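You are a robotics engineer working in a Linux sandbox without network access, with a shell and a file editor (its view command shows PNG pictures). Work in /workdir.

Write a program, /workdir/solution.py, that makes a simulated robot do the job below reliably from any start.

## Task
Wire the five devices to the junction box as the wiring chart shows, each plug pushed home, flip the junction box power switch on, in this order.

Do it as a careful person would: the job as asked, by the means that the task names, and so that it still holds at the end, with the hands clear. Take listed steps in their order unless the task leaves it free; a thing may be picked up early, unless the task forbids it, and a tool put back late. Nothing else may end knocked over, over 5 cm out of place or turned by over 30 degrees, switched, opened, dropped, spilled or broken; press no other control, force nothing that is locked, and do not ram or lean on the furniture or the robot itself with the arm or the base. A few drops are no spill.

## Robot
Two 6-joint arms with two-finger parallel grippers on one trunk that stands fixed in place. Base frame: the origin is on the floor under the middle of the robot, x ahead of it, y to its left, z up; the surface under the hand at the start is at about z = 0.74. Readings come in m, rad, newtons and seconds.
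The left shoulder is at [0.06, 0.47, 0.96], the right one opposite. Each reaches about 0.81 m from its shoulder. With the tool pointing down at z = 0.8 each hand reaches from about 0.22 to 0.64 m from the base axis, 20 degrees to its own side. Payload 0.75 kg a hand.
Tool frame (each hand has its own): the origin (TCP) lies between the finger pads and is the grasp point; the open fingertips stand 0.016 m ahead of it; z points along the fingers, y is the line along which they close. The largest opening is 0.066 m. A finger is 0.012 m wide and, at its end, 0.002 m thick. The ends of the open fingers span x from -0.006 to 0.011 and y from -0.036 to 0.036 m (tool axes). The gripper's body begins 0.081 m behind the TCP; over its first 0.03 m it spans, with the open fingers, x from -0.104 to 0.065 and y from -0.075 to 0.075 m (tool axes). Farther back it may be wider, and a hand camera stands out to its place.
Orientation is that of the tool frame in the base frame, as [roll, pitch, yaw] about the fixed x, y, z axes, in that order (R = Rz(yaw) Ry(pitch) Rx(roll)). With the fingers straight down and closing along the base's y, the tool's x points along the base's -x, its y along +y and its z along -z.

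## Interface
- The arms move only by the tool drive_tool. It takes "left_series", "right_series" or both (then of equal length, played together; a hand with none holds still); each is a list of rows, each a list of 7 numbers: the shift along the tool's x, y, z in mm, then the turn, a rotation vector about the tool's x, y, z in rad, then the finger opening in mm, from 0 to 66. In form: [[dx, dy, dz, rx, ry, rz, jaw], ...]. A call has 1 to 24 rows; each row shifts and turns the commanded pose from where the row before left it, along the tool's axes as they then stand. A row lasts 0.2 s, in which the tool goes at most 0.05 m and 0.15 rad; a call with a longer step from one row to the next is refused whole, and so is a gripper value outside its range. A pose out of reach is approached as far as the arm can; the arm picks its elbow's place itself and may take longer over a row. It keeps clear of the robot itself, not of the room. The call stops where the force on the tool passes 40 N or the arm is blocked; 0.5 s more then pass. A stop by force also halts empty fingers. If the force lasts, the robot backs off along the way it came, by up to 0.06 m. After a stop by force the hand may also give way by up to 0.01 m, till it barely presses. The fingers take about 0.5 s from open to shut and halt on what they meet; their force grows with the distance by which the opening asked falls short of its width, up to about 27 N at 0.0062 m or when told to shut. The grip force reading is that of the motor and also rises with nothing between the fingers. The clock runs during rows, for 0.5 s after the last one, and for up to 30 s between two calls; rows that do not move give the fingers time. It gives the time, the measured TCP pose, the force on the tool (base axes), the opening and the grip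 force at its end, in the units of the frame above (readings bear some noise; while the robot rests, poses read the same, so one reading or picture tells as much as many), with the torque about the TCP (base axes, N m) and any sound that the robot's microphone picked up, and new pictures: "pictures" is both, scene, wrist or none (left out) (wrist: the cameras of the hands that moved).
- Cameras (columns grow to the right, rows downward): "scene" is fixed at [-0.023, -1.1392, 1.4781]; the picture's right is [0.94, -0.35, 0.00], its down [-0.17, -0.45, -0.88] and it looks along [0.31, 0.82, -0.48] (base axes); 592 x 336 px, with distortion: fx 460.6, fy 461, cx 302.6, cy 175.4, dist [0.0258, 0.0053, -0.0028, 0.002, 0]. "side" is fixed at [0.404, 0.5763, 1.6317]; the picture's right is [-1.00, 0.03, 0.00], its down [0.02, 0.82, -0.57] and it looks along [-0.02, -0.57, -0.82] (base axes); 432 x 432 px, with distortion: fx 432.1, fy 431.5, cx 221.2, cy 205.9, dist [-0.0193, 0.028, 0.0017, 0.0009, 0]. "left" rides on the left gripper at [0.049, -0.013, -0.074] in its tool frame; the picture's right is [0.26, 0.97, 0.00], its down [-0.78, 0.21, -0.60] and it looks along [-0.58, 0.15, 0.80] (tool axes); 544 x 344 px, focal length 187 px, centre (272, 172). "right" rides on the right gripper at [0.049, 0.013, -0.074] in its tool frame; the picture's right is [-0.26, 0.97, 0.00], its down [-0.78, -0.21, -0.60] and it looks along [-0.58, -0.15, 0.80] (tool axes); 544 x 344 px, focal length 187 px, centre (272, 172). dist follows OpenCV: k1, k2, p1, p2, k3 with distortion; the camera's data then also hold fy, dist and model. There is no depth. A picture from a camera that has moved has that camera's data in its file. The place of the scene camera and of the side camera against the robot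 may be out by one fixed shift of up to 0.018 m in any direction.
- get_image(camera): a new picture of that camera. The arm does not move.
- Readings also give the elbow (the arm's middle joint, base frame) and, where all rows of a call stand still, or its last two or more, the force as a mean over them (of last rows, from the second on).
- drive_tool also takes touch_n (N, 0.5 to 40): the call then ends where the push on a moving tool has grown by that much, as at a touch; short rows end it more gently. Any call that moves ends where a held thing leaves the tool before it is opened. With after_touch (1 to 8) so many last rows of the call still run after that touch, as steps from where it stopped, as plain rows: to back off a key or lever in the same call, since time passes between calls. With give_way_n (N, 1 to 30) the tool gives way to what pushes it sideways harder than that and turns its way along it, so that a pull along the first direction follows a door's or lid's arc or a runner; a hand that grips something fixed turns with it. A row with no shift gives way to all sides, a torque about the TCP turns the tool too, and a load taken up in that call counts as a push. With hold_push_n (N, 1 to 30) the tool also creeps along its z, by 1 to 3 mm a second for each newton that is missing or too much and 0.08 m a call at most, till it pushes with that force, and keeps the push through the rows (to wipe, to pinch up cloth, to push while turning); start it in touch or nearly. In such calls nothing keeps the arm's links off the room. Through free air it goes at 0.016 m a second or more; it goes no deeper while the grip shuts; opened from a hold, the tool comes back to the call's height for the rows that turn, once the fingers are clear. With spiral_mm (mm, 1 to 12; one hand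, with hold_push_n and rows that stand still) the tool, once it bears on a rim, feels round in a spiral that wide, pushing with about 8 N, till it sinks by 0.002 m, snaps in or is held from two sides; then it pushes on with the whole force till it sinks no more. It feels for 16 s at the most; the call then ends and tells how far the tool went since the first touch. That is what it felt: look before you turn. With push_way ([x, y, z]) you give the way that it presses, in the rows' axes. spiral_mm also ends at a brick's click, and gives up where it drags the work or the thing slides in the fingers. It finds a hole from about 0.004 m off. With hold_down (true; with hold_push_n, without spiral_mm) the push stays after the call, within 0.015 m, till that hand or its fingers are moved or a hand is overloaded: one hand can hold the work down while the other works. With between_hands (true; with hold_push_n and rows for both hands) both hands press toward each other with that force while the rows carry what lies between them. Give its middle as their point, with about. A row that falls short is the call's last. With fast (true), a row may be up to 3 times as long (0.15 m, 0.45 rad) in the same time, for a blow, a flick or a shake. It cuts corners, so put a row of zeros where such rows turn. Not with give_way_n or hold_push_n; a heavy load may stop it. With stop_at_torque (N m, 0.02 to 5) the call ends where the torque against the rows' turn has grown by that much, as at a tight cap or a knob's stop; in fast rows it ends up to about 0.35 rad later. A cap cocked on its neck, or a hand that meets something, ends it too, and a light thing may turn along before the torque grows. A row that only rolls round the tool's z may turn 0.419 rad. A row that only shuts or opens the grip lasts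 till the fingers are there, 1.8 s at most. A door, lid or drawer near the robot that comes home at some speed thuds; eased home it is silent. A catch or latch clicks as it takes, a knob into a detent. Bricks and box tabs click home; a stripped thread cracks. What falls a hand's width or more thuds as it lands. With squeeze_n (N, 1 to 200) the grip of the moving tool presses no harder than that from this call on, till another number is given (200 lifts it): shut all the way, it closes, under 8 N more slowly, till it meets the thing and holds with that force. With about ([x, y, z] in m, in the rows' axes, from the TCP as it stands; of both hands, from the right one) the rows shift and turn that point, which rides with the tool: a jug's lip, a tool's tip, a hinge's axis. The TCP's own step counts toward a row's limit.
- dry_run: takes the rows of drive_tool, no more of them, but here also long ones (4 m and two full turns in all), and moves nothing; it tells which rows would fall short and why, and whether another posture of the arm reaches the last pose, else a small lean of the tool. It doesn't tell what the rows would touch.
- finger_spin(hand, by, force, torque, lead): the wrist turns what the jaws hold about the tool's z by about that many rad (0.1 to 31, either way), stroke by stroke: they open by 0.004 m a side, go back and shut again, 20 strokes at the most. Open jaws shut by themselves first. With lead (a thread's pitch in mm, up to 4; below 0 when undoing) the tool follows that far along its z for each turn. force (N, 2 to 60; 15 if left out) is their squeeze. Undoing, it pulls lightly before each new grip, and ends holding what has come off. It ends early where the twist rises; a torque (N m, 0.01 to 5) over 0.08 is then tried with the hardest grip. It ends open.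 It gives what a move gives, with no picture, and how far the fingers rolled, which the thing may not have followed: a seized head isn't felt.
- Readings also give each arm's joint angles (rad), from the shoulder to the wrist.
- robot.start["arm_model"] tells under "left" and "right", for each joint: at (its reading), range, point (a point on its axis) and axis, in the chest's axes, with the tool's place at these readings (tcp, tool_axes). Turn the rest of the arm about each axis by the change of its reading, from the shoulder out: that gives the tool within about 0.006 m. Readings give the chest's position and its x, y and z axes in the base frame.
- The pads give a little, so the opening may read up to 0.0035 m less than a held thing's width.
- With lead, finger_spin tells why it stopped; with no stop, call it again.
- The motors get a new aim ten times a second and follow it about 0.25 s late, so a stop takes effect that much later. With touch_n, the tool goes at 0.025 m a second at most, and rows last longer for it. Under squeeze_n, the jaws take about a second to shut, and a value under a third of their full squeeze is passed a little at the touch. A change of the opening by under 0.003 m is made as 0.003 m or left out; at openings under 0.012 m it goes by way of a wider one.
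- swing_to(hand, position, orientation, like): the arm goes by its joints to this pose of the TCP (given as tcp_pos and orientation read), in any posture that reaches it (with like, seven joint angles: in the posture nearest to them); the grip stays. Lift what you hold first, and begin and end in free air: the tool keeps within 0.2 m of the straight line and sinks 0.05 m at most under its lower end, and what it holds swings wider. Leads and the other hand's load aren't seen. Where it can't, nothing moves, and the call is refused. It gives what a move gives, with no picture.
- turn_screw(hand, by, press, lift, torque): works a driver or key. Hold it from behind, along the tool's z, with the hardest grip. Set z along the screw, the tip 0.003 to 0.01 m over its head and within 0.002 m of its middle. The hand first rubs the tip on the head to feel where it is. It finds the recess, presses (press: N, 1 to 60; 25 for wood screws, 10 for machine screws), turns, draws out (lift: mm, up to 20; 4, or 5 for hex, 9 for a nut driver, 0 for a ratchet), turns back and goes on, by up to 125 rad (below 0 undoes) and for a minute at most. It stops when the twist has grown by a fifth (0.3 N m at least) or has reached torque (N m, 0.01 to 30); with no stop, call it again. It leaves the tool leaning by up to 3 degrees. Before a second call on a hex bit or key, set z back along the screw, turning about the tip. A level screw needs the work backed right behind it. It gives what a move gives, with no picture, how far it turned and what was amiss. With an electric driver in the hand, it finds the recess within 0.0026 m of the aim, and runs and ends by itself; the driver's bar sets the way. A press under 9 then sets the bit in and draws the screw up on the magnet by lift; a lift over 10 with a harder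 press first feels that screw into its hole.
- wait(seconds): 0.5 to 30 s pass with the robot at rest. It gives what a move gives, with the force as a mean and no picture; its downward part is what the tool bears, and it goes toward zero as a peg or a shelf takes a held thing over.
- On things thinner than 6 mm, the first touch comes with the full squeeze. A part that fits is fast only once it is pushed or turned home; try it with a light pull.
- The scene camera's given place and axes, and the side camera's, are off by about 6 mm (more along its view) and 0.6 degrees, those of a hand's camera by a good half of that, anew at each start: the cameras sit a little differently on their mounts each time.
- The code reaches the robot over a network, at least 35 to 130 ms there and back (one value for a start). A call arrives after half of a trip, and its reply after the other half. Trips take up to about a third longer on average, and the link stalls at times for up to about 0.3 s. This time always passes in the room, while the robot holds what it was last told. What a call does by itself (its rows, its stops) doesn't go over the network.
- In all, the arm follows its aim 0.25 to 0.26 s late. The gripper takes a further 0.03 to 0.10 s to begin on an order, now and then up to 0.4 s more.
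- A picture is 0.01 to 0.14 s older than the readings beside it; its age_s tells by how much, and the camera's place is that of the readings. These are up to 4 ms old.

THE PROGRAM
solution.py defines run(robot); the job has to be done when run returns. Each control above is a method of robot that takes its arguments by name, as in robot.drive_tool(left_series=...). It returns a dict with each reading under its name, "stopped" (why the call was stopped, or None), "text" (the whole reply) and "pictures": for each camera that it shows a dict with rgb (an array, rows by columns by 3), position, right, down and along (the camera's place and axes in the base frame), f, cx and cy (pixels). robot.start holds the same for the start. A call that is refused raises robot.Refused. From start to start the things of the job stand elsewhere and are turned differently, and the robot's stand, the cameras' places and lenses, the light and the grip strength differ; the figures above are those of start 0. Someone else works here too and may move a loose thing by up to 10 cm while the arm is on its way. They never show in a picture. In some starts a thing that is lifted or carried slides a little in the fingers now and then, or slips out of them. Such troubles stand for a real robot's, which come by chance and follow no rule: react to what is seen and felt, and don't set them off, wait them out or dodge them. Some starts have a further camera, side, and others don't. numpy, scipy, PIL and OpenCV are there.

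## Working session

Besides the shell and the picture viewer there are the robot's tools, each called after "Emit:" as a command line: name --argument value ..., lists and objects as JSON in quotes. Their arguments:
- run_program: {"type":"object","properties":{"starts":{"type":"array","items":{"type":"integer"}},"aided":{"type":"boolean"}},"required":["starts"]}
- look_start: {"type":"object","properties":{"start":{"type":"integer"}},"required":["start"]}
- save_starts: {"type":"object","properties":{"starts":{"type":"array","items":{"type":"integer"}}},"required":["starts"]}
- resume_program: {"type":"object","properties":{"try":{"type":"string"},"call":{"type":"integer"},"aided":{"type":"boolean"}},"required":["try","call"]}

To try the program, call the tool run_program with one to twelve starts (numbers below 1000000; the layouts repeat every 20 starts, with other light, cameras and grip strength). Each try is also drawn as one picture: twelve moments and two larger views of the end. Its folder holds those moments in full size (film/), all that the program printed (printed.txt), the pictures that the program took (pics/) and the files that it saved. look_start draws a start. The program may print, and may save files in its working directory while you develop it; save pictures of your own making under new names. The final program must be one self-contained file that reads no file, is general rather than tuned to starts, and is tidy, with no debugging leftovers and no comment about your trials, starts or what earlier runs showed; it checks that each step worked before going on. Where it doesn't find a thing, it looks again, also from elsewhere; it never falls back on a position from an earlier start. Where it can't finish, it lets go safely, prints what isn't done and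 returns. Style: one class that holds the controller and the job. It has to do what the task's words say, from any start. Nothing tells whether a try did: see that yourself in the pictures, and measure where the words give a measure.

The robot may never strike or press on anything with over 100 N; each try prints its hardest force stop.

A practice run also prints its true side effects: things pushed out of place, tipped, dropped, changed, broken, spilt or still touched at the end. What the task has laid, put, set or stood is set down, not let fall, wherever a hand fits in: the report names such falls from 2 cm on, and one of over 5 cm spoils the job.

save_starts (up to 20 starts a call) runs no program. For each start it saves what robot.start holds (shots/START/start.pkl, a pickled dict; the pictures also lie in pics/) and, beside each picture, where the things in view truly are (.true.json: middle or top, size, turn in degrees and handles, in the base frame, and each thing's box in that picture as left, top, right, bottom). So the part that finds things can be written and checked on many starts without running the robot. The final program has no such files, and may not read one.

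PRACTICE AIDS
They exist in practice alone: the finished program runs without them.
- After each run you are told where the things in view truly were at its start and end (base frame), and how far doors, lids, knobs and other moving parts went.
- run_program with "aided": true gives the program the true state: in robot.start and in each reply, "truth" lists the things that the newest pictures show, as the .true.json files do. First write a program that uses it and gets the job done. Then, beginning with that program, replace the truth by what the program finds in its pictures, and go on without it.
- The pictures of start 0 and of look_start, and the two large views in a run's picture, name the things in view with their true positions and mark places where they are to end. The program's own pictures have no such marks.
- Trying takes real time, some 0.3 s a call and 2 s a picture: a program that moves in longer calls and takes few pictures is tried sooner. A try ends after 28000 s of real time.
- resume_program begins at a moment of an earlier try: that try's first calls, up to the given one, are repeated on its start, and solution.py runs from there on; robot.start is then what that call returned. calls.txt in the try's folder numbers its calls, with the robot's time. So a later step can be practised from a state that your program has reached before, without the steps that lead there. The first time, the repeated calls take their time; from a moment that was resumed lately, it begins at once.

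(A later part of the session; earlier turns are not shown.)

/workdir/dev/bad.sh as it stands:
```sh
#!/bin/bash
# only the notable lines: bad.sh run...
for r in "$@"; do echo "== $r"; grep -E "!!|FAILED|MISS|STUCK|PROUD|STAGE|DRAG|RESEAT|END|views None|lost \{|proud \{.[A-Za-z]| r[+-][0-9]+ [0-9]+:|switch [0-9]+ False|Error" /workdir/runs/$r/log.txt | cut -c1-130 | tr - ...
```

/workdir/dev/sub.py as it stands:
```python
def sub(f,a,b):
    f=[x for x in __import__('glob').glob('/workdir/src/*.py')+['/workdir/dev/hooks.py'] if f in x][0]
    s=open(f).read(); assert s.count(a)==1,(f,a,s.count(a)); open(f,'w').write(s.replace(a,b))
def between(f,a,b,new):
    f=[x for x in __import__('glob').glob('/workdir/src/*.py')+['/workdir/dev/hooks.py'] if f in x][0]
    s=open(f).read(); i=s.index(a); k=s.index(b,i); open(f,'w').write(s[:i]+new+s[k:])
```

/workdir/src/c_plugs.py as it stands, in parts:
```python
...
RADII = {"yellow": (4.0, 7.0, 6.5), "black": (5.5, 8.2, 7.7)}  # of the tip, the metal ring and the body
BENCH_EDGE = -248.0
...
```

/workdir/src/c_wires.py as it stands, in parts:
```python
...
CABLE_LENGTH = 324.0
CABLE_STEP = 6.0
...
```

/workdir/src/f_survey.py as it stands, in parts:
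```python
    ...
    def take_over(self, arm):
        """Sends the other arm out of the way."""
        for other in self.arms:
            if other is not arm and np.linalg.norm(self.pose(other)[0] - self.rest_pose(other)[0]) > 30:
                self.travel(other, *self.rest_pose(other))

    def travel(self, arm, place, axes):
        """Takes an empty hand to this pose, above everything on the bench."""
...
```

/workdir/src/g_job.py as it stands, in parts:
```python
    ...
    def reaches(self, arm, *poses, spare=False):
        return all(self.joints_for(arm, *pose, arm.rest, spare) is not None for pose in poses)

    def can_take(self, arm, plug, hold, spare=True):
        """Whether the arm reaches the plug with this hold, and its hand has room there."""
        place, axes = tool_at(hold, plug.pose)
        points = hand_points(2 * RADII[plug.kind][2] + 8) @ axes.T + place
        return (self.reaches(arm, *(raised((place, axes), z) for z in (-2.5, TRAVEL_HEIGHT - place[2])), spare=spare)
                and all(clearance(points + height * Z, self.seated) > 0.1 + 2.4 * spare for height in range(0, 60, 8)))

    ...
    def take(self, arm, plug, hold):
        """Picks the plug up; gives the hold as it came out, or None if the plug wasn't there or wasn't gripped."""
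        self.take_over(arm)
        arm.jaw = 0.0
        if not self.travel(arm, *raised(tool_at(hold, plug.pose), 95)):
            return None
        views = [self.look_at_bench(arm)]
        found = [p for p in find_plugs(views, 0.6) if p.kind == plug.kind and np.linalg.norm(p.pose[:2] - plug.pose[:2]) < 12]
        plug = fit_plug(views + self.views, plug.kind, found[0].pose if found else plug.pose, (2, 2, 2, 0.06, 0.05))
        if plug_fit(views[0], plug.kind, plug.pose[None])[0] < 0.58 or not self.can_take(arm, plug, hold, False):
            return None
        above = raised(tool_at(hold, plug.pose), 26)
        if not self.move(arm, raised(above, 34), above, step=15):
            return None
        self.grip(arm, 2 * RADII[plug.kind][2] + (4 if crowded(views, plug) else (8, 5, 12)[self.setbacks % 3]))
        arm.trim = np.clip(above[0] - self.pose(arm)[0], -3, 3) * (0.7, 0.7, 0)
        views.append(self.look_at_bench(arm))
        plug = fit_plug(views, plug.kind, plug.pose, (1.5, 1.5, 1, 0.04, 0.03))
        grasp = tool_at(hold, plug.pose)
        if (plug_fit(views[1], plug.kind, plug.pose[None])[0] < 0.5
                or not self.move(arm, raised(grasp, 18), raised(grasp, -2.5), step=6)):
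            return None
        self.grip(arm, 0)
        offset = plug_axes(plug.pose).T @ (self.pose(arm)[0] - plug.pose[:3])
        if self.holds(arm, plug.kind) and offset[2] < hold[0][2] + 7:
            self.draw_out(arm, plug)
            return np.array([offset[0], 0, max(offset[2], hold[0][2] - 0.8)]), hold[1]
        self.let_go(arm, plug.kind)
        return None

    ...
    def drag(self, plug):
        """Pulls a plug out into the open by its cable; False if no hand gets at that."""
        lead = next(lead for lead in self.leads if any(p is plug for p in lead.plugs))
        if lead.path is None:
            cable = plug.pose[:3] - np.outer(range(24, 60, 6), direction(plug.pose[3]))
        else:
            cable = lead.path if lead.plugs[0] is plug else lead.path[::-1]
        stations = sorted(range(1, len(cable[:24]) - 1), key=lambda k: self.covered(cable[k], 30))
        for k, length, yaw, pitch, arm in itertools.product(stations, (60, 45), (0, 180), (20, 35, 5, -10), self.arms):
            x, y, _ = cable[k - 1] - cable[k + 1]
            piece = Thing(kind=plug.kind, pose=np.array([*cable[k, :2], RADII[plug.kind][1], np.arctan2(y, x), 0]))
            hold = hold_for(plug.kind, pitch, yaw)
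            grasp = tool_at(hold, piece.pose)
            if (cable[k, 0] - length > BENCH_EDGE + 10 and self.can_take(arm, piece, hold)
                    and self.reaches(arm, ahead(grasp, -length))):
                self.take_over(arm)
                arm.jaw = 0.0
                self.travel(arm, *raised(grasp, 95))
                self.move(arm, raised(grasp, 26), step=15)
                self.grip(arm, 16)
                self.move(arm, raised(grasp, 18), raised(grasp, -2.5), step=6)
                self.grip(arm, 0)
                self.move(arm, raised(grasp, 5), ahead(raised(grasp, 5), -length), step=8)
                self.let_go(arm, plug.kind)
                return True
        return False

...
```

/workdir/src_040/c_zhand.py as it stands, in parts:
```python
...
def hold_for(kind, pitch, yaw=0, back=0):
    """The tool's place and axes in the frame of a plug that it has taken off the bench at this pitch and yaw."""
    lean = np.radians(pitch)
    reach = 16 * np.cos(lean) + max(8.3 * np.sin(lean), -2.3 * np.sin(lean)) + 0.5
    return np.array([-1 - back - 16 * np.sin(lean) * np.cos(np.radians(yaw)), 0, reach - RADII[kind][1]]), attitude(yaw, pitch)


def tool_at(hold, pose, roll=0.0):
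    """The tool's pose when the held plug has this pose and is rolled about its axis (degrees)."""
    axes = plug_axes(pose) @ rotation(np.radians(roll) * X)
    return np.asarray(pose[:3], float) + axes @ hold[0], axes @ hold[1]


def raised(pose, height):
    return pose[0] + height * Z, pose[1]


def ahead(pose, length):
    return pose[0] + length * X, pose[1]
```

Emit:
run_program --starts '[129,130,133,134,135,136]'

```text
start 129: the program ran to its end; ended at 824 s after 578 calls; force stops 0; side effects: none; picture: runs/042_start129/film.png
truly, at the start (base frame, m): yellow lead middle [0.328, 0.357, 0.743]; yellow plug middle [0.441, 0.364, 0.747], turned -118.0 degrees; yellow plug middle [0.387, 0.261, 0.747], turned -118.0 degrees; black lead middle [0.25, -0.155, 0.745]; black plug middle [0.35, -0.101, 0.748], turned -92.0 degrees; black plug middle [0.343, -0.219, 0.749], turned -93.0 degrees; yellow lead middle [0.317, -0.225, 0.743]; yellow plug middle [0.422, -0.182, 0.747], turned -99.0 degrees; yellow plug middle [0.404, -0.297, 0.747], turned -99.0 degrees; black lead middle [0.294, 0.082, 0.743]; black plug middle [0.405, 0.101, 0.748], turned -111.0 degrees; black plug middle [0.363, -0.007, 0.748], turned -111.0 degrees; yellow lead middle [0.294, -0.014, 0.745]; yellow plug middle [0.389, 0.047, 0.747], turned -88.0 degrees; yellow plug middle [0.392, -0.069, 0.747], turned -88.0 degrees; junction box power switch middle [0.516, -0.04, 0.819], turned to -7.0 degrees (shut -7.0, open 7.0)
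truly, at the end (base frame, m): yellow lead middle [0.365, 0.119, 0.771]; yellow plug middle [0.456, 0.205, 0.786], turned -90.0 degrees; yellow plug middle [0.456, 0.036, 0.786], turned -90.0 degrees; black lead middle [0.377, -0.153, 0.775]; black plug middle [0.456, -0.036, 0.786], turned -90.0 degrees; black plug middle [0.456, -0.27, 0.786], turned -90.0 degrees; yellow lead middle [0.37, -0.102, 0.771]; yellow plug middle [0.456, 0.0, 0.786], turned -89.0 degrees; yellow plug middle [0.456, -0.205, 0.786], turned -91.0 degrees; black lead middle [0.372, 0.033, 0.768]; black plug middle [0.456, 0.138, 0.786], turned -90.0 degrees; black plug middle [0.456, -0.072, 0.786], turned -90.0 degrees; yellow lead middle [0.371, -0.033, 0.77]; yellow plug middle [0.456, 0.072, 0.786], turned -89.0 degrees; yellow plug middle [0.456, -0.138, 0.786], turned -91.0 degrees; junction box power switch middle [0.516, -0.04, 0.819], turned to 7.0 degrees (shut -7.0, open 7.0)
truly, parts that move: junction box power switch turns from -7 (shut) to 7 (open) degrees: -7 at the start, -7 to 7 on the way, 7 at the end
All five devices are wired and the power is on.

start 130: the program ran to its end; ended at 782 s after 562 calls; force stops 0; side effects: none; picture: runs/042_start130/film.png
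truly, at the start (base frame, m): yellow lead middle [0.305, 0.32, 0.743]; yellow plug middle [0.414, 0.349, 0.747], turned -106.0 degrees; yellow plug middle [0.382, 0.238, 0.747], turned -106.0 degrees; black lead middle [0.328, -0.128, 0.743]; black plug middle [0.414, -0.056, 0.748], turned -81.0 degrees; black plug middle [0.433, -0.17, 0.748], turned -81.0 degrees; yellow lead middle [0.37, -0.324, 0.743]; yellow plug middle [0.444, -0.239, 0.747], turned -72.0 degrees; yellow plug middle [0.479, -0.349, 0.747], turned -72.0 degrees; black lead middle [0.343, 0.063, 0.743]; black plug middle [0.394, 0.157, 0.748], turned -63.0 degrees; black plug middle [0.46, 0.064, 0.748], turned -62.0 degrees; yellow lead middle [0.348, 0.068, 0.744]; yellow plug middle [0.443, 0.128, 0.747], turned -89.0 degrees; yellow plug middle [0.447, 0.013, 0.747], turned -89.0 degrees; junction box power switch middle [0.566, 0.01, 0.819], turned to -7.0 degrees (shut -7.0, open 7.0)
truly, at the end (base frame, m): yellow lead middle [0.415, 0.17, 0.771]; yellow plug middle [0.506, 0.255, 0.786], turned -90.0 degrees; yellow plug middle [0.506, 0.086, 0.786], turned -90.0 degrees; black lead middle [0.426, -0.102, 0.777]; black plug middle [0.505, 0.014, 0.786], turned -90.0 degrees; black plug middle [0.506, -0.22, 0.787], turned -90.0 degrees; yellow lead middle [0.419, -0.053, 0.776]; yellow plug middle [0.505, 0.05, 0.786], turned -89.0 degrees; yellow plug middle [0.506, -0.155, 0.786], turned -91.0 degrees; black lead middle [0.422, 0.082, 0.77]; black plug middle [0.506, 0.188, 0.786], turned -90.0 degrees; black plug middle [0.505, -0.022, 0.787], turned -89.0 degrees; yellow lead middle [0.421, 0.016, 0.771]; yellow plug middle [0.505, 0.122, 0.785], turned -90.0 degrees;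 yellow plug middle [0.506, -0.088, 0.786], turned -91.0 degrees; junction box power switch middle [0.566, 0.01, 0.819], turned to 7.0 degrees (shut -7.0, open 7.0)
truly, parts that move: junction box power switch turns from -7 (shut) to 7 (open) degrees: -7 at the start, -7 to 7 on the way, 7 at the end
All five devices are wired and the power is on.

start 133: the program ran to its end; ended at 792 s after 545 calls; force stops 0; side effects: none; picture: runs/042_start133/film.png
truly, at the start (base frame, m): yellow lead middle [0.318, 0.41, 0.743]; yellow plug middle [0.429, 0.433, 0.747], turned -109.0 degrees; yellow plug middle [0.39, 0.323, 0.747], turned -109.0 degrees; black lead middle [0.278, -0.076, 0.745]; black plug middle [0.39, -0.063, 0.748], turned -112.0 degrees; black plug middle [0.343, -0.168, 0.748], turned -114.0 degrees; yellow lead middle [0.319, -0.247, 0.743]; yellow plug middle [0.416, -0.188, 0.747], turned -90.0 degrees; yellow plug middle [0.416, -0.305, 0.747], turned -90.0 degrees; black lead middle [0.252, 0.221, 0.743]; black plug middle [0.359, 0.258, 0.748], turned -102.0 degrees; black plug middle [0.334, 0.144, 0.748], turned -102.0 degrees; yellow lead middle [0.307, 0.018, 0.743]; yellow plug middle [0.384, 0.101, 0.747], turned -77.0 degrees; yellow plug middle [0.415, -0.012, 0.747], turned -73.0 degrees; junction box power switch middle [0.516, 0.01, 0.819], turned to -7.0 degrees (shut -7.0, open 7.0)
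truly, at the end (base frame, m): yellow lead middle [0.365, 0.17, 0.771]; yellow plug middle [0.456, 0.255, 0.786], turned -90.0 degrees; yellow plug middle [0.456, 0.086, 0.786], turned -90.0 degrees; black lead middle [0.377, -0.104, 0.773]; black plug middle [0.456, 0.014, 0.786], turned -89.0 degrees; black plug middle [0.456, -0.22, 0.786], turned -90.0 degrees; yellow lead middle [0.37, -0.051, 0.776]; yellow plug middle [0.456, 0.05, 0.786], turned -90.0 degrees; yellow plug middle [0.456, -0.155, 0.786], turned -91.0 degrees; black lead middle [0.371, 0.083, 0.772]; black plug middle [0.456, 0.188, 0.786], turned -90.0 degrees; black plug middle [0.456, -0.022, 0.786], turned -91.0 degrees; yellow lead middle [0.372, 0.017, 0.767]; yellow plug middle [0.456, 0.122, 0.785], turned -89.0 degrees; yellow plug middle [0.456, -0.088, 0.786], turned -91.0 degrees; junction box power switch middle [0.516, 0.01, 0.819], turned to 7.0 degrees (shut -7.0, open 7.0)
truly, parts that move: junction box power switch turns from -7 (shut) to 7 (open) degrees: -7 at the start, -7 to 7 on the way, 7 at the end
All five devices are wired and the power is on.

start 134: the program ran to its end; ended at 723 s after 518 calls; force stops 0; side effects: none; picture: runs/042_start134/film.png
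truly, at the start (base frame, m): yellow lead middle [0.254, 0.329, 0.743]; yellow plug middle [0.353, 0.382, 0.747], turned -93.0 degrees; yellow plug middle [0.348, 0.266, 0.747], turned -93.0 degrees; black lead middle [0.262, -0.085, 0.745]; black plug middle [0.358, -0.027, 0.748], turned -90.0 degrees; black plug middle [0.359, -0.144, 0.748], turned -90.0 degrees; yellow lead middle [0.3, -0.294, 0.743]; yellow plug middle [0.363, -0.2, 0.747], turned -65.0 degrees; yellow plug middle [0.412, -0.305, 0.747], turned -65.0 degrees; black lead middle [0.279, 0.214, 0.743]; black plug middle [0.397, 0.219, 0.748], turned -124.0 degrees; black plug middle [0.333, 0.122, 0.748], turned -124.0 degrees; yellow lead middle [0.314, 0.001, 0.743]; yellow plug middle [0.413, 0.054, 0.747], turned -93.0 degrees; yellow plug middle [0.408, -0.062, 0.747], turned -92.0 degrees; junction box power switch middle [0.516, -0.04, 0.819], turned to -7.0 degrees (shut -7.0, open 7.0)
truly, at the end (base frame, m): yellow lead middle [0.364, 0.121, 0.771]; yellow plug middle [0.456, 0.205, 0.786], turned -90.0 degrees; yellow plug middle [0.455, 0.036, 0.785], turned -91.0 degrees; black lead middle [0.376, -0.153, 0.774]; black plug middle [0.456, -0.036, 0.787], turned -89.0 degrees; black plug middle [0.456, -0.27, 0.786], turned -91.0 degrees; yellow lead middle [0.369, -0.102, 0.776]; yellow plug middle [0.456, 0.0, 0.786], turned -89.0 degrees; yellow plug middle [0.456, -0.205, 0.786], turned -90.0 degrees; black lead middle [0.371, 0.027, 0.772]; black plug middle [0.456, 0.138, 0.786], turned -90.0 degrees; black plug middle [0.456, -0.071, 0.786], turned -93.0 degrees; yellow lead middle [0.372, -0.033, 0.769]; yellow plug middle [0.456, 0.072, 0.786], turned -89.0 degrees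; yellow plug middle [0.456, -0.138, 0.786], turned -91.0 degrees; junction box power switch middle [0.516, -0.04, 0.819], turned to 7.0 degrees (shut -7.0, open 7.0)
truly, parts that move: junction box power switch turns from -7 (shut) to 7 (open) degrees: -7 at the start, -7 to 7 on the way, 7 at the end
All five devices are wired and the power is on.

start 135: the program ran to its end; ended at 883 s after 603 calls; force stops 0; side effects: none; picture: runs/042_start135/film.png
truly, at the start (base frame, m): yellow lead middle [0.486, 0.459, 0.743]; yellow plug middle [0.581, 0.522, 0.747], turned -87.0 degrees; yellow plug middle [0.586, 0.406, 0.747], turned -87.0 degrees; black lead middle [0.303, -0.004, 0.745]; black plug middle [0.387, 0.075, 0.749], turned -75.0 degrees; black plug middle [0.41, -0.043, 0.748], turned -80.0 degrees; yellow lead middle [0.285, -0.23, 0.743]; yellow plug middle [0.389, -0.184, 0.747], turned -97.0 degrees; yellow plug middle [0.374, -0.299, 0.747], turned -97.0 degrees; black lead middle [0.367, 0.164, 0.743]; black plug middle [0.459, 0.228, 0.748], turned -86.0 degrees; black plug middle [0.467, 0.113, 0.748], turned -86.0 degrees; yellow lead middle [0.363, 0.091, 0.744]; yellow plug middle [0.459, 0.151, 0.747], turned -88.0 degrees; yellow plug middle [0.461, 0.036, 0.747], turned -88.0 degrees; junction box power switch middle [0.566, 0.06, 0.819], turned to -7.0 degrees (shut -7.0, open 7.0)
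truly, at the end (base frame, m): yellow lead middle [0.415, 0.22, 0.77]; yellow plug middle [0.506, 0.305, 0.786], turned -90.0 degrees; yellow plug middle [0.506, 0.136, 0.786], turned -90.0 degrees; black lead middle [0.426, -0.054, 0.774]; black plug middle [0.506, 0.063, 0.787], turned -89.0 degrees; black plug middle [0.506, -0.17, 0.786], turned -90.0 degrees; yellow lead middle [0.42, -0.004, 0.773]; yellow plug middle [0.506, 0.1, 0.785], turned -90.0 degrees; yellow plug middle [0.506, -0.105, 0.786], turned -90.0 degrees; black lead middle [0.422, 0.134, 0.768]; black plug middle [0.506, 0.238, 0.786], turned -90.0 degrees; black plug middle [0.505, 0.028, 0.786], turned -91.0 degrees; yellow lead middle [0.421, 0.066, 0.77]; yellow plug middle [0.506, 0.172, 0.785], turned -89.0 degrees; yellow plug middle [0.506, -0.038, 0.786], turned -91.0 degrees; junction box power switch middle [0.566, 0.06, 0.819], turned to 7.0 degrees (shut -7.0, open 7.0)
truly, parts that move: junction box power switch turns from -7 (shut) to 7 (open) degrees: -7 at the start, -7 to 7 on the way, 7 at the end
All five devices are wired and the power is on.

start 136: the program ran to its end; ended at 685 s after 496 calls; force stops 0; side effects: none; picture: runs/042_start136/film.png
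truly, at the start (base frame, m): yellow lead middle [0.349, 0.232, 0.743]; yellow plug middle [0.406, 0.329, 0.747], turned -63.0 degrees; yellow plug middle [0.462, 0.227, 0.747], turned -60.0 degrees; black lead middle [0.315, -0.201, 0.743]; black plug middle [0.425, -0.177, 0.748], turned -109.0 degrees; black plug middle [0.388, -0.287, 0.748], turned -109.0 degrees; yellow lead middle [0.393, -0.44, 0.743]; yellow plug middle [0.461, -0.35, 0.747], turned -68.0 degrees; yellow plug middle [0.505, -0.457, 0.747], turned -68.0 degrees; black lead middle [0.339, 0.125, 0.745]; black plug middle [0.441, 0.169, 0.748], turned -96.0 degrees; black plug middle [0.429, 0.053, 0.748], turned -101.0 degrees; yellow lead middle [0.327, -0.013, 0.743]; yellow plug middle [0.439, -0.006, 0.747], turned -117.0 degrees; yellow plug middle [0.386, -0.109, 0.747], turned -117.0 degrees; junction box power switch middle [0.566, -0.09, 0.819], turned to -7.0 degrees (shut -7.0, open 7.0)
truly, at the end (base frame, m): yellow lead middle [0.415, 0.07, 0.772]; yellow plug middle [0.506, 0.155, 0.786], turned -90.0 degrees; yellow plug middle [0.506, -0.014, 0.786], turned -90.0 degrees; black lead middle [0.427, -0.204, 0.772]; black plug middle [0.506, -0.086, 0.786], turned -89.0 degrees; black plug middle [0.506, -0.32, 0.786], turned -90.0 degrees; yellow lead middle [0.419, -0.153, 0.774]; yellow plug middle [0.505, -0.05, 0.786], turned -89.0 degrees; yellow plug middle [0.506, -0.255, 0.785], turned -90.0 degrees; black lead middle [0.421, -0.017, 0.772]; black plug middle [0.506, 0.088, 0.786], turned -89.0 degrees; black plug middle [0.506, -0.122, 0.786], turned -90.0 degrees; yellow lead middle [0.422, -0.083, 0.768]; yellow plug middle [0.506, 0.022, 0.786], turned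 -90.0 degrees; yellow plug middle [0.505, -0.188, 0.786], turned -90.0 degrees; junction box power switch middle [0.566, -0.09, 0.819], turned to 7.0 degrees (shut -7.0, open 7.0)
truly, parts that move: junction box power switch turns from -7 (shut) to 7 (open) degrees: -7 at the start, -7 to 7 on the way, 7 at the end
All five devices are wired and the power is on.
```

```bash
cd /workdir/dev; ./bad.sh 042_start1{29,30,33,34,35,36}; cat > truth_check.py <<'E'
import sys,glob,json,os
for r in sys.argv[1:]:
    print(r, sorted(os.listdir('/workdir/runs/'+r)))
E
python3 truth_check.py 042_start129
```

```text
== 042_start129
 694 #483 STAGE (-101,-392,8 h-0 r0)
 824 #578 END [] real 1206 []
== 042_start130
 363 #247 !! shove stopped in row 3 (left hand): the arm was blocked; the commanded pose is now the measured one 
 370 #251 !! shove stopped in row 3 (left hand): the arm was blocked; the commanded pose is now the measured one 
 372 #252 push n6 t-1.4 4:0.5/-1 8:1.0/-1 13:1.7/-2 18:2.4/-3 22:2.4/-2 26:3.2/-1 r-4 26:4.9 r+8 26:4.4/-4 r-12 26:4.4/-4 r+1
 656 #475 STAGE (-100,-390,7 h-1 r0)
 782 #562 END [] real 1130 []
== 042_start133
 472 #318 DRAG 10 True
 472 #318 FAILED X5
 525 #355 !! shove stopped in row 3 (left hand): the arm was blocked; the commanded pose is now the measured one snap
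 599 #409 push n8 t1.6 4:2.2 8:3.3 13:4.5 18:4.9 22:5.6 26:5.6 r-4 26:6.3/3 r+8 26:6.3 r-12 26:9.3/2 r+16 26:5.6/-2 r-8 
 722 #496 DRAG 9 True
 722 #496 FAILED pressure switch
 792 #545 END [] real 1143 []
== 042_start134
 465 #327 !! shove stopped in row 3 (left hand): the arm was blocked; the commanded pose is now the measured one snap
 723 #518 END [] real 1053 []
== 042_start135
 600 #403 STAGE (64,306,7 h2 r0)
 606 #405 FAILED shift
 606 #405 FAILED X2
 672 #453 push n6 t1.6 4:2.4/1 8:3.9/1 13:4.9 18:5.5 22:5.5 26:5.6 r-4 26:6.9/2 r+8 26:9.7 16:10.0 SNAP
 732 #496 push n4 t1.4 4:2.2 8:3.4 13:4.5 18:4.8 22:4.9 26:5.1 r-4 26:6.5/2 r+8 26:6.5/-2 r-12 26:9.0/2 r+16 26:7.1/-4 r-8 
 754 #514 STAGE (-100,-351,7 h1 r0)
 883 #603 END [] real 1277 []
== 042_start136
 332 #239 STAGE (-94,104,8 h-10 r0)
 610 #443 DRAG 9 True
 610 #443 FAILED pressure switch
 685 #496 END [] real 964 []
042_start129 ['calls.txt', 'film', 'film.png', 'log.txt', 'pics', 'printed.txt', 'solution.py', 'state.pkl']
```

View /workdir/runs/042_start135/film.png

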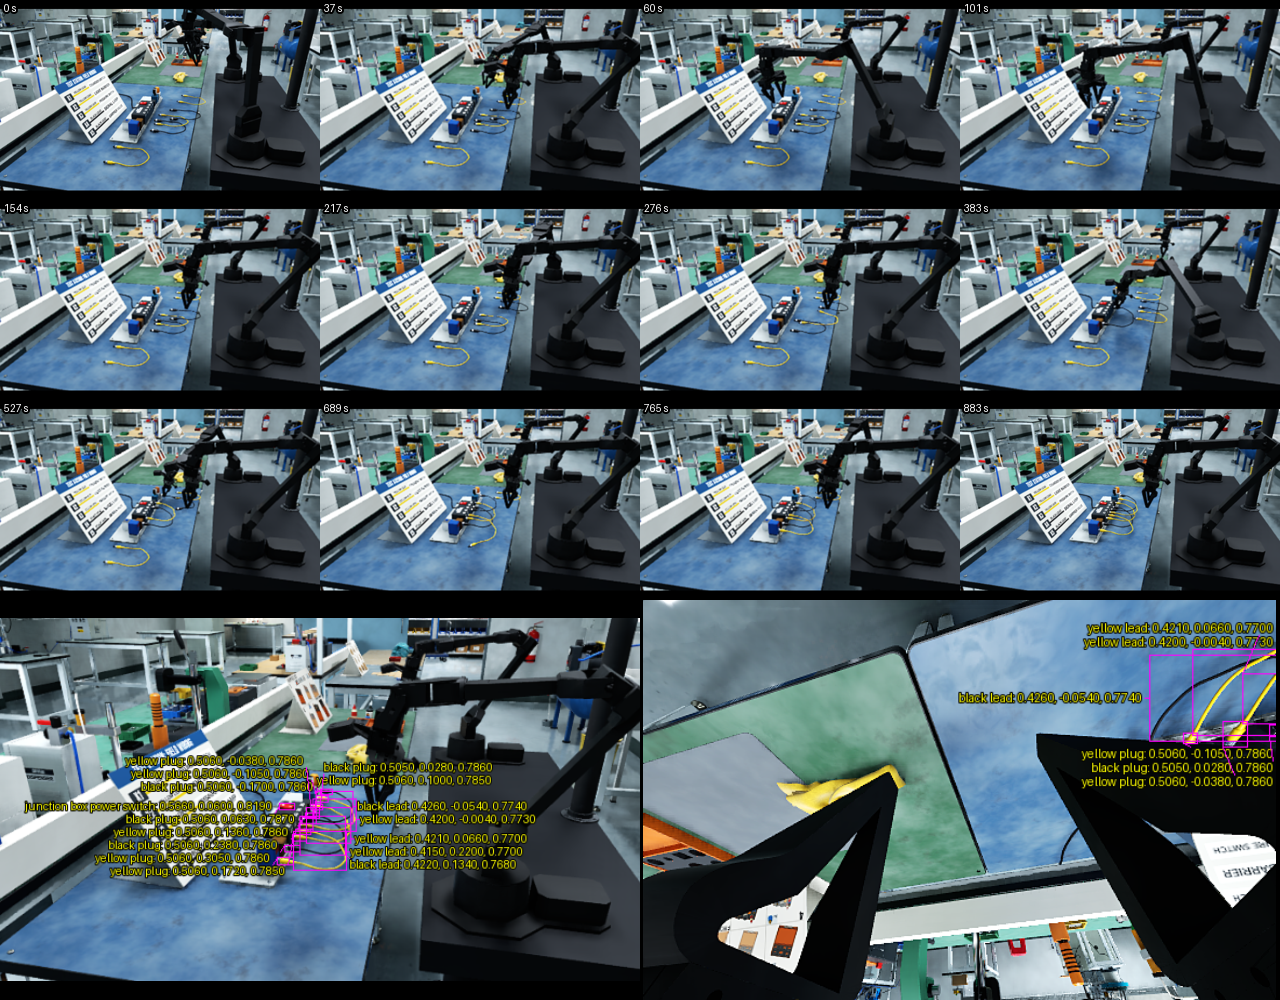

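```bash
cd /workdir/dev; cat > ed3.py <<'E'
from sub import *
between('g_job','''        for k, length, yaw, pitch, arm in itertools.product(stations''','''                self.take_over(arm)
                arm.jaw = 0.0
                self.travel(arm, *raised(grasp, 95))''','''        pulls = -60 * X, -45 * X, -35 * X + 45 * np.sign(cable[-1, 1] - cable[0, 1]) * Y
        for k, pull, yaw, pitch, arm in itertools.product(stations, pulls, (0, 180), (20, 35, 5, -10), self.arms):
            x, y, _ = cable[k - 1] - cable[k + 1]
            piece = Thing(kind=plug.kind, pose=np.array([*cable[k, :2], RADII[plug.kind][1], np.arctan2(y, x), 0]))
            hold = hold_for(plug.kind, pitch, yaw)
            grasp = tool_at(hold, piece.pose)
            drawn = grasp[0] + pull + 5 * Z, grasp[1]
            slack = np.linalg.norm(cable[k] + pull - cable[-1]) < 0.95 * (CABLE_LENGTH - k * CABLE_STEP)
            if slack and cable[k, 0] + pull[0] > BENCH_EDGE + 10 and self.can_take(arm, piece, hold) and self.reaches(arm, drawn):
''')
sub('g_job','ahead(raised(grasp, 5), -length), step=8)','drawn, step=8)')
E
python3 ed3.py; sed -n '/def drag/,/return False/p' ../src/g_job.py; sed -n '/def drag/,/def reseat/p' ../src/g_job.py | tail -22; awk 'length>128{print FILENAME": "FNR": "length}' ../src/*.py; ./mk.sh e42
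```

```text
    def drag(self, plug):
        """Pulls a plug out into the open by its cable; False if no hand gets at that."""
        lead = next(lead for lead in self.leads if any(p is plug for p in lead.plugs))
        if lead.path is None:
            cable = plug.pose[:3] - np.outer(range(24, 60, 6), direction(plug.pose[3]))
        else:
            cable = lead.path if lead.plugs[0] is plug else lead.path[::-1]
        stations = sorted(range(1, len(cable[:24]) - 1), key=lambda k: self.covered(cable[k], 30))
        pulls = -60 * X, -45 * X, -35 * X + 45 * np.sign(cable[-1, 1] - cable[0, 1]) * Y
        for k, pull, yaw, pitch, arm in itertools.product(stations, pulls, (0, 180), (20, 35, 5, -10), self.arms):
            x, y, _ = cable[k - 1] - cable[k + 1]
            piece = Thing(kind=plug.kind, pose=np.array([*cable[k, :2], RADII[plug.kind][1], np.arctan2(y, x), 0]))
            hold = hold_for(plug.kind, pitch, yaw)
            grasp = tool_at(hold, piece.pose)
            drawn = grasp[0] + pull + 5 * Z, grasp[1]
            slack = np.linalg.norm(cable[k] + pull - cable[-1]) < 0.95 * (CABLE_LENGTH - k * CABLE_STEP)
            if slack and cable[k, 0] + pull[0] > BENCH_EDGE + 10 and self.can_take(arm, piece, hold) and self.reaches(arm, drawn):
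                self.take_over(arm)
                arm.jaw = 0.0
                self.travel(arm, *raised(grasp, 95))
                self.move(arm, raised(grasp, 26), step=15)
                self.grip(arm, 16)
                self.move(arm, raised(grasp, 18), raised(grasp, -2.5), step=6)
                self.grip(arm, 0)
                self.move(arm, raised(grasp, 5), drawn, step=8)
                self.let_go(arm, plug.kind)
                return True
        return False
        pulls = -60 * X, -45 * X, -35 * X + 45 * np.sign(cable[-1, 1] - cable[0, 1]) * Y
        for k, pull, yaw, pitch, arm in itertools.product(stations, pulls, (0, 180), (20, 35, 5, -10), self.arms):
            x, y, _ = cable[k - 1] - cable[k + 1]
            piece = Thing(kind=plug.kind, pose=np.array([*cable[k, :2], RADII[plug.kind][1], np.arctan2(y, x), 0]))
            hold = hold_for(plug.kind, pitch, yaw)
            grasp = tool_at(hold, piece.pose)
            drawn = grasp[0] + pull + 5 * Z, grasp[1]
            slack = np.linalg.norm(cable[k] + pull - cable[-1]) < 0.95 * (CABLE_LENGTH - k * CABLE_STEP)
            if slack and cable[k, 0] + pull[0] > BENCH_EDGE + 10 and self.can_take(arm, piece, hold) and self.reaches(arm, drawn):
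                self.take_over(arm)
                arm.jaw = 0.0
                self.travel(arm, *raised(grasp, 95))
                self.move(arm, raised(grasp, 26), step=15)
                self.grip(arm, 16)
                self.move(arm, raised(grasp, 18), raised(grasp, -2.5), step=6)
                self.grip(arm, 0)
                self.move(arm, raised(grasp, 5), drawn, step=8)
                self.let_go(arm, plug.kind)
                return True
        return False

    def reseat(self, name, gap):
../src/g_job.py: 346: 130
```

Emit:
resume_program --try "040_start112" --call 526

```text
start 112: the program ran to its end; ended at 847 s after 109 calls; force stops 0; side effects: none; picture: runs/043_start112/film.png
truly, at the start (base frame, m): yellow lead middle [0.316, 0.244, 0.743]; yellow plug middle [0.413, 0.303, 0.747], turned -88.0 degrees; yellow plug middle [0.413, 0.187, 0.747], turned -91.0 degrees; black lead middle [0.34, -0.04, 0.743]; black plug middle [0.403, 0.053, 0.748], turned -65.0 degrees; black plug middle [0.452, -0.052, 0.748], turned -65.0 degrees; yellow lead middle [0.328, -0.275, 0.743]; yellow plug middle [0.44, -0.257, 0.747], turned -112.0 degrees; yellow plug middle [0.397, -0.364, 0.747], turned -112.0 degrees; black lead middle [0.305, 0.202, 0.745]; black plug middle [0.398, 0.266, 0.748], turned -85.0 degrees; black plug middle [0.405, 0.153, 0.748], turned -85.0 degrees; yellow lead middle [0.34, 0.056, 0.745]; yellow plug middle [0.439, 0.11, 0.747], turned -92.0 degrees; yellow plug middle [0.435, -0.006, 0.747], turned -93.0 degrees; junction box power switch middle [0.566, 0.01, 0.819], turned to -7.0 degrees (shut -7.0, open 7.0)
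truly, at the end (base frame, m): yellow lead middle [0.415, 0.17, 0.769]; yellow plug middle [0.506, 0.255, 0.786], turned -90.0 degrees; yellow plug middle [0.506, 0.086, 0.786], turned -91.0 degrees; black lead middle [0.427, -0.103, 0.772]; black plug middle [0.506, 0.014, 0.786], turned -89.0 degrees; black plug middle [0.506, -0.22, 0.787], turned -90.0 degrees; yellow lead middle [0.42, -0.053, 0.772]; yellow plug middle [0.505, 0.05, 0.786], turned -89.0 degrees; yellow plug middle [0.506, -0.155, 0.785], turned -89.0 degrees; black lead middle [0.42, 0.084, 0.775]; black plug middle [0.505, 0.188, 0.785], turned -91.0 degrees; black plug middle [0.505, -0.021, 0.787], turned -91.0 degrees; yellow lead middle [0.421, 0.017, 0.771]; yellow plug middle [0.506, 0.122, 0.786], turned -89.0 degrees; yellow plug middle [0.506, -0.088, 0.786], turned -90.0 degrees; junction box power switch middle [0.566, 0.01, 0.819], turned to -7.0 degrees (shut -7.0, open 7.0)
truly, parts that move: junction box power switch turns from -7 (shut) to 7 (open) degrees: -7 at the start, -7 to -7 on the way, -7 at the end
True
  743 #572 survey 21 views ['b X5 (-145,163,8 h75 r0) 0.57'] min 0.50
  743 #572 CONNECT gripper valve (-145,163,8 h75 r0)
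  780 #582     DRAG 10 True
  780 #582    FAILED gripper valve
  785 #586 survey 2 views ['b X5 (-190,130,8 h82 r0) 0.60'] min 0.86
  785 #586 CONNECT gripper valve (-190,130,8 h82 r0)
  796 #593     take left 20  [-7.   0.  10.5] tcp [-189.2  123.8   18.7] gap 15.1 F [-3.1  5.4  8. ]
  830 #619     push n8 t-0.2 4:1.2 8:1.9 13:2.5 18:3.6 22:4.3 26:6.1 r-4 26:7.9/2 r+8 26:6.6/-2 r-12 26:9.0/2 r+8 
  838 #626     push 22:-9.2 27:-8.1 16:-8.2 SNAP
  847 #635 seats 3 views; lost set() proud {}
```

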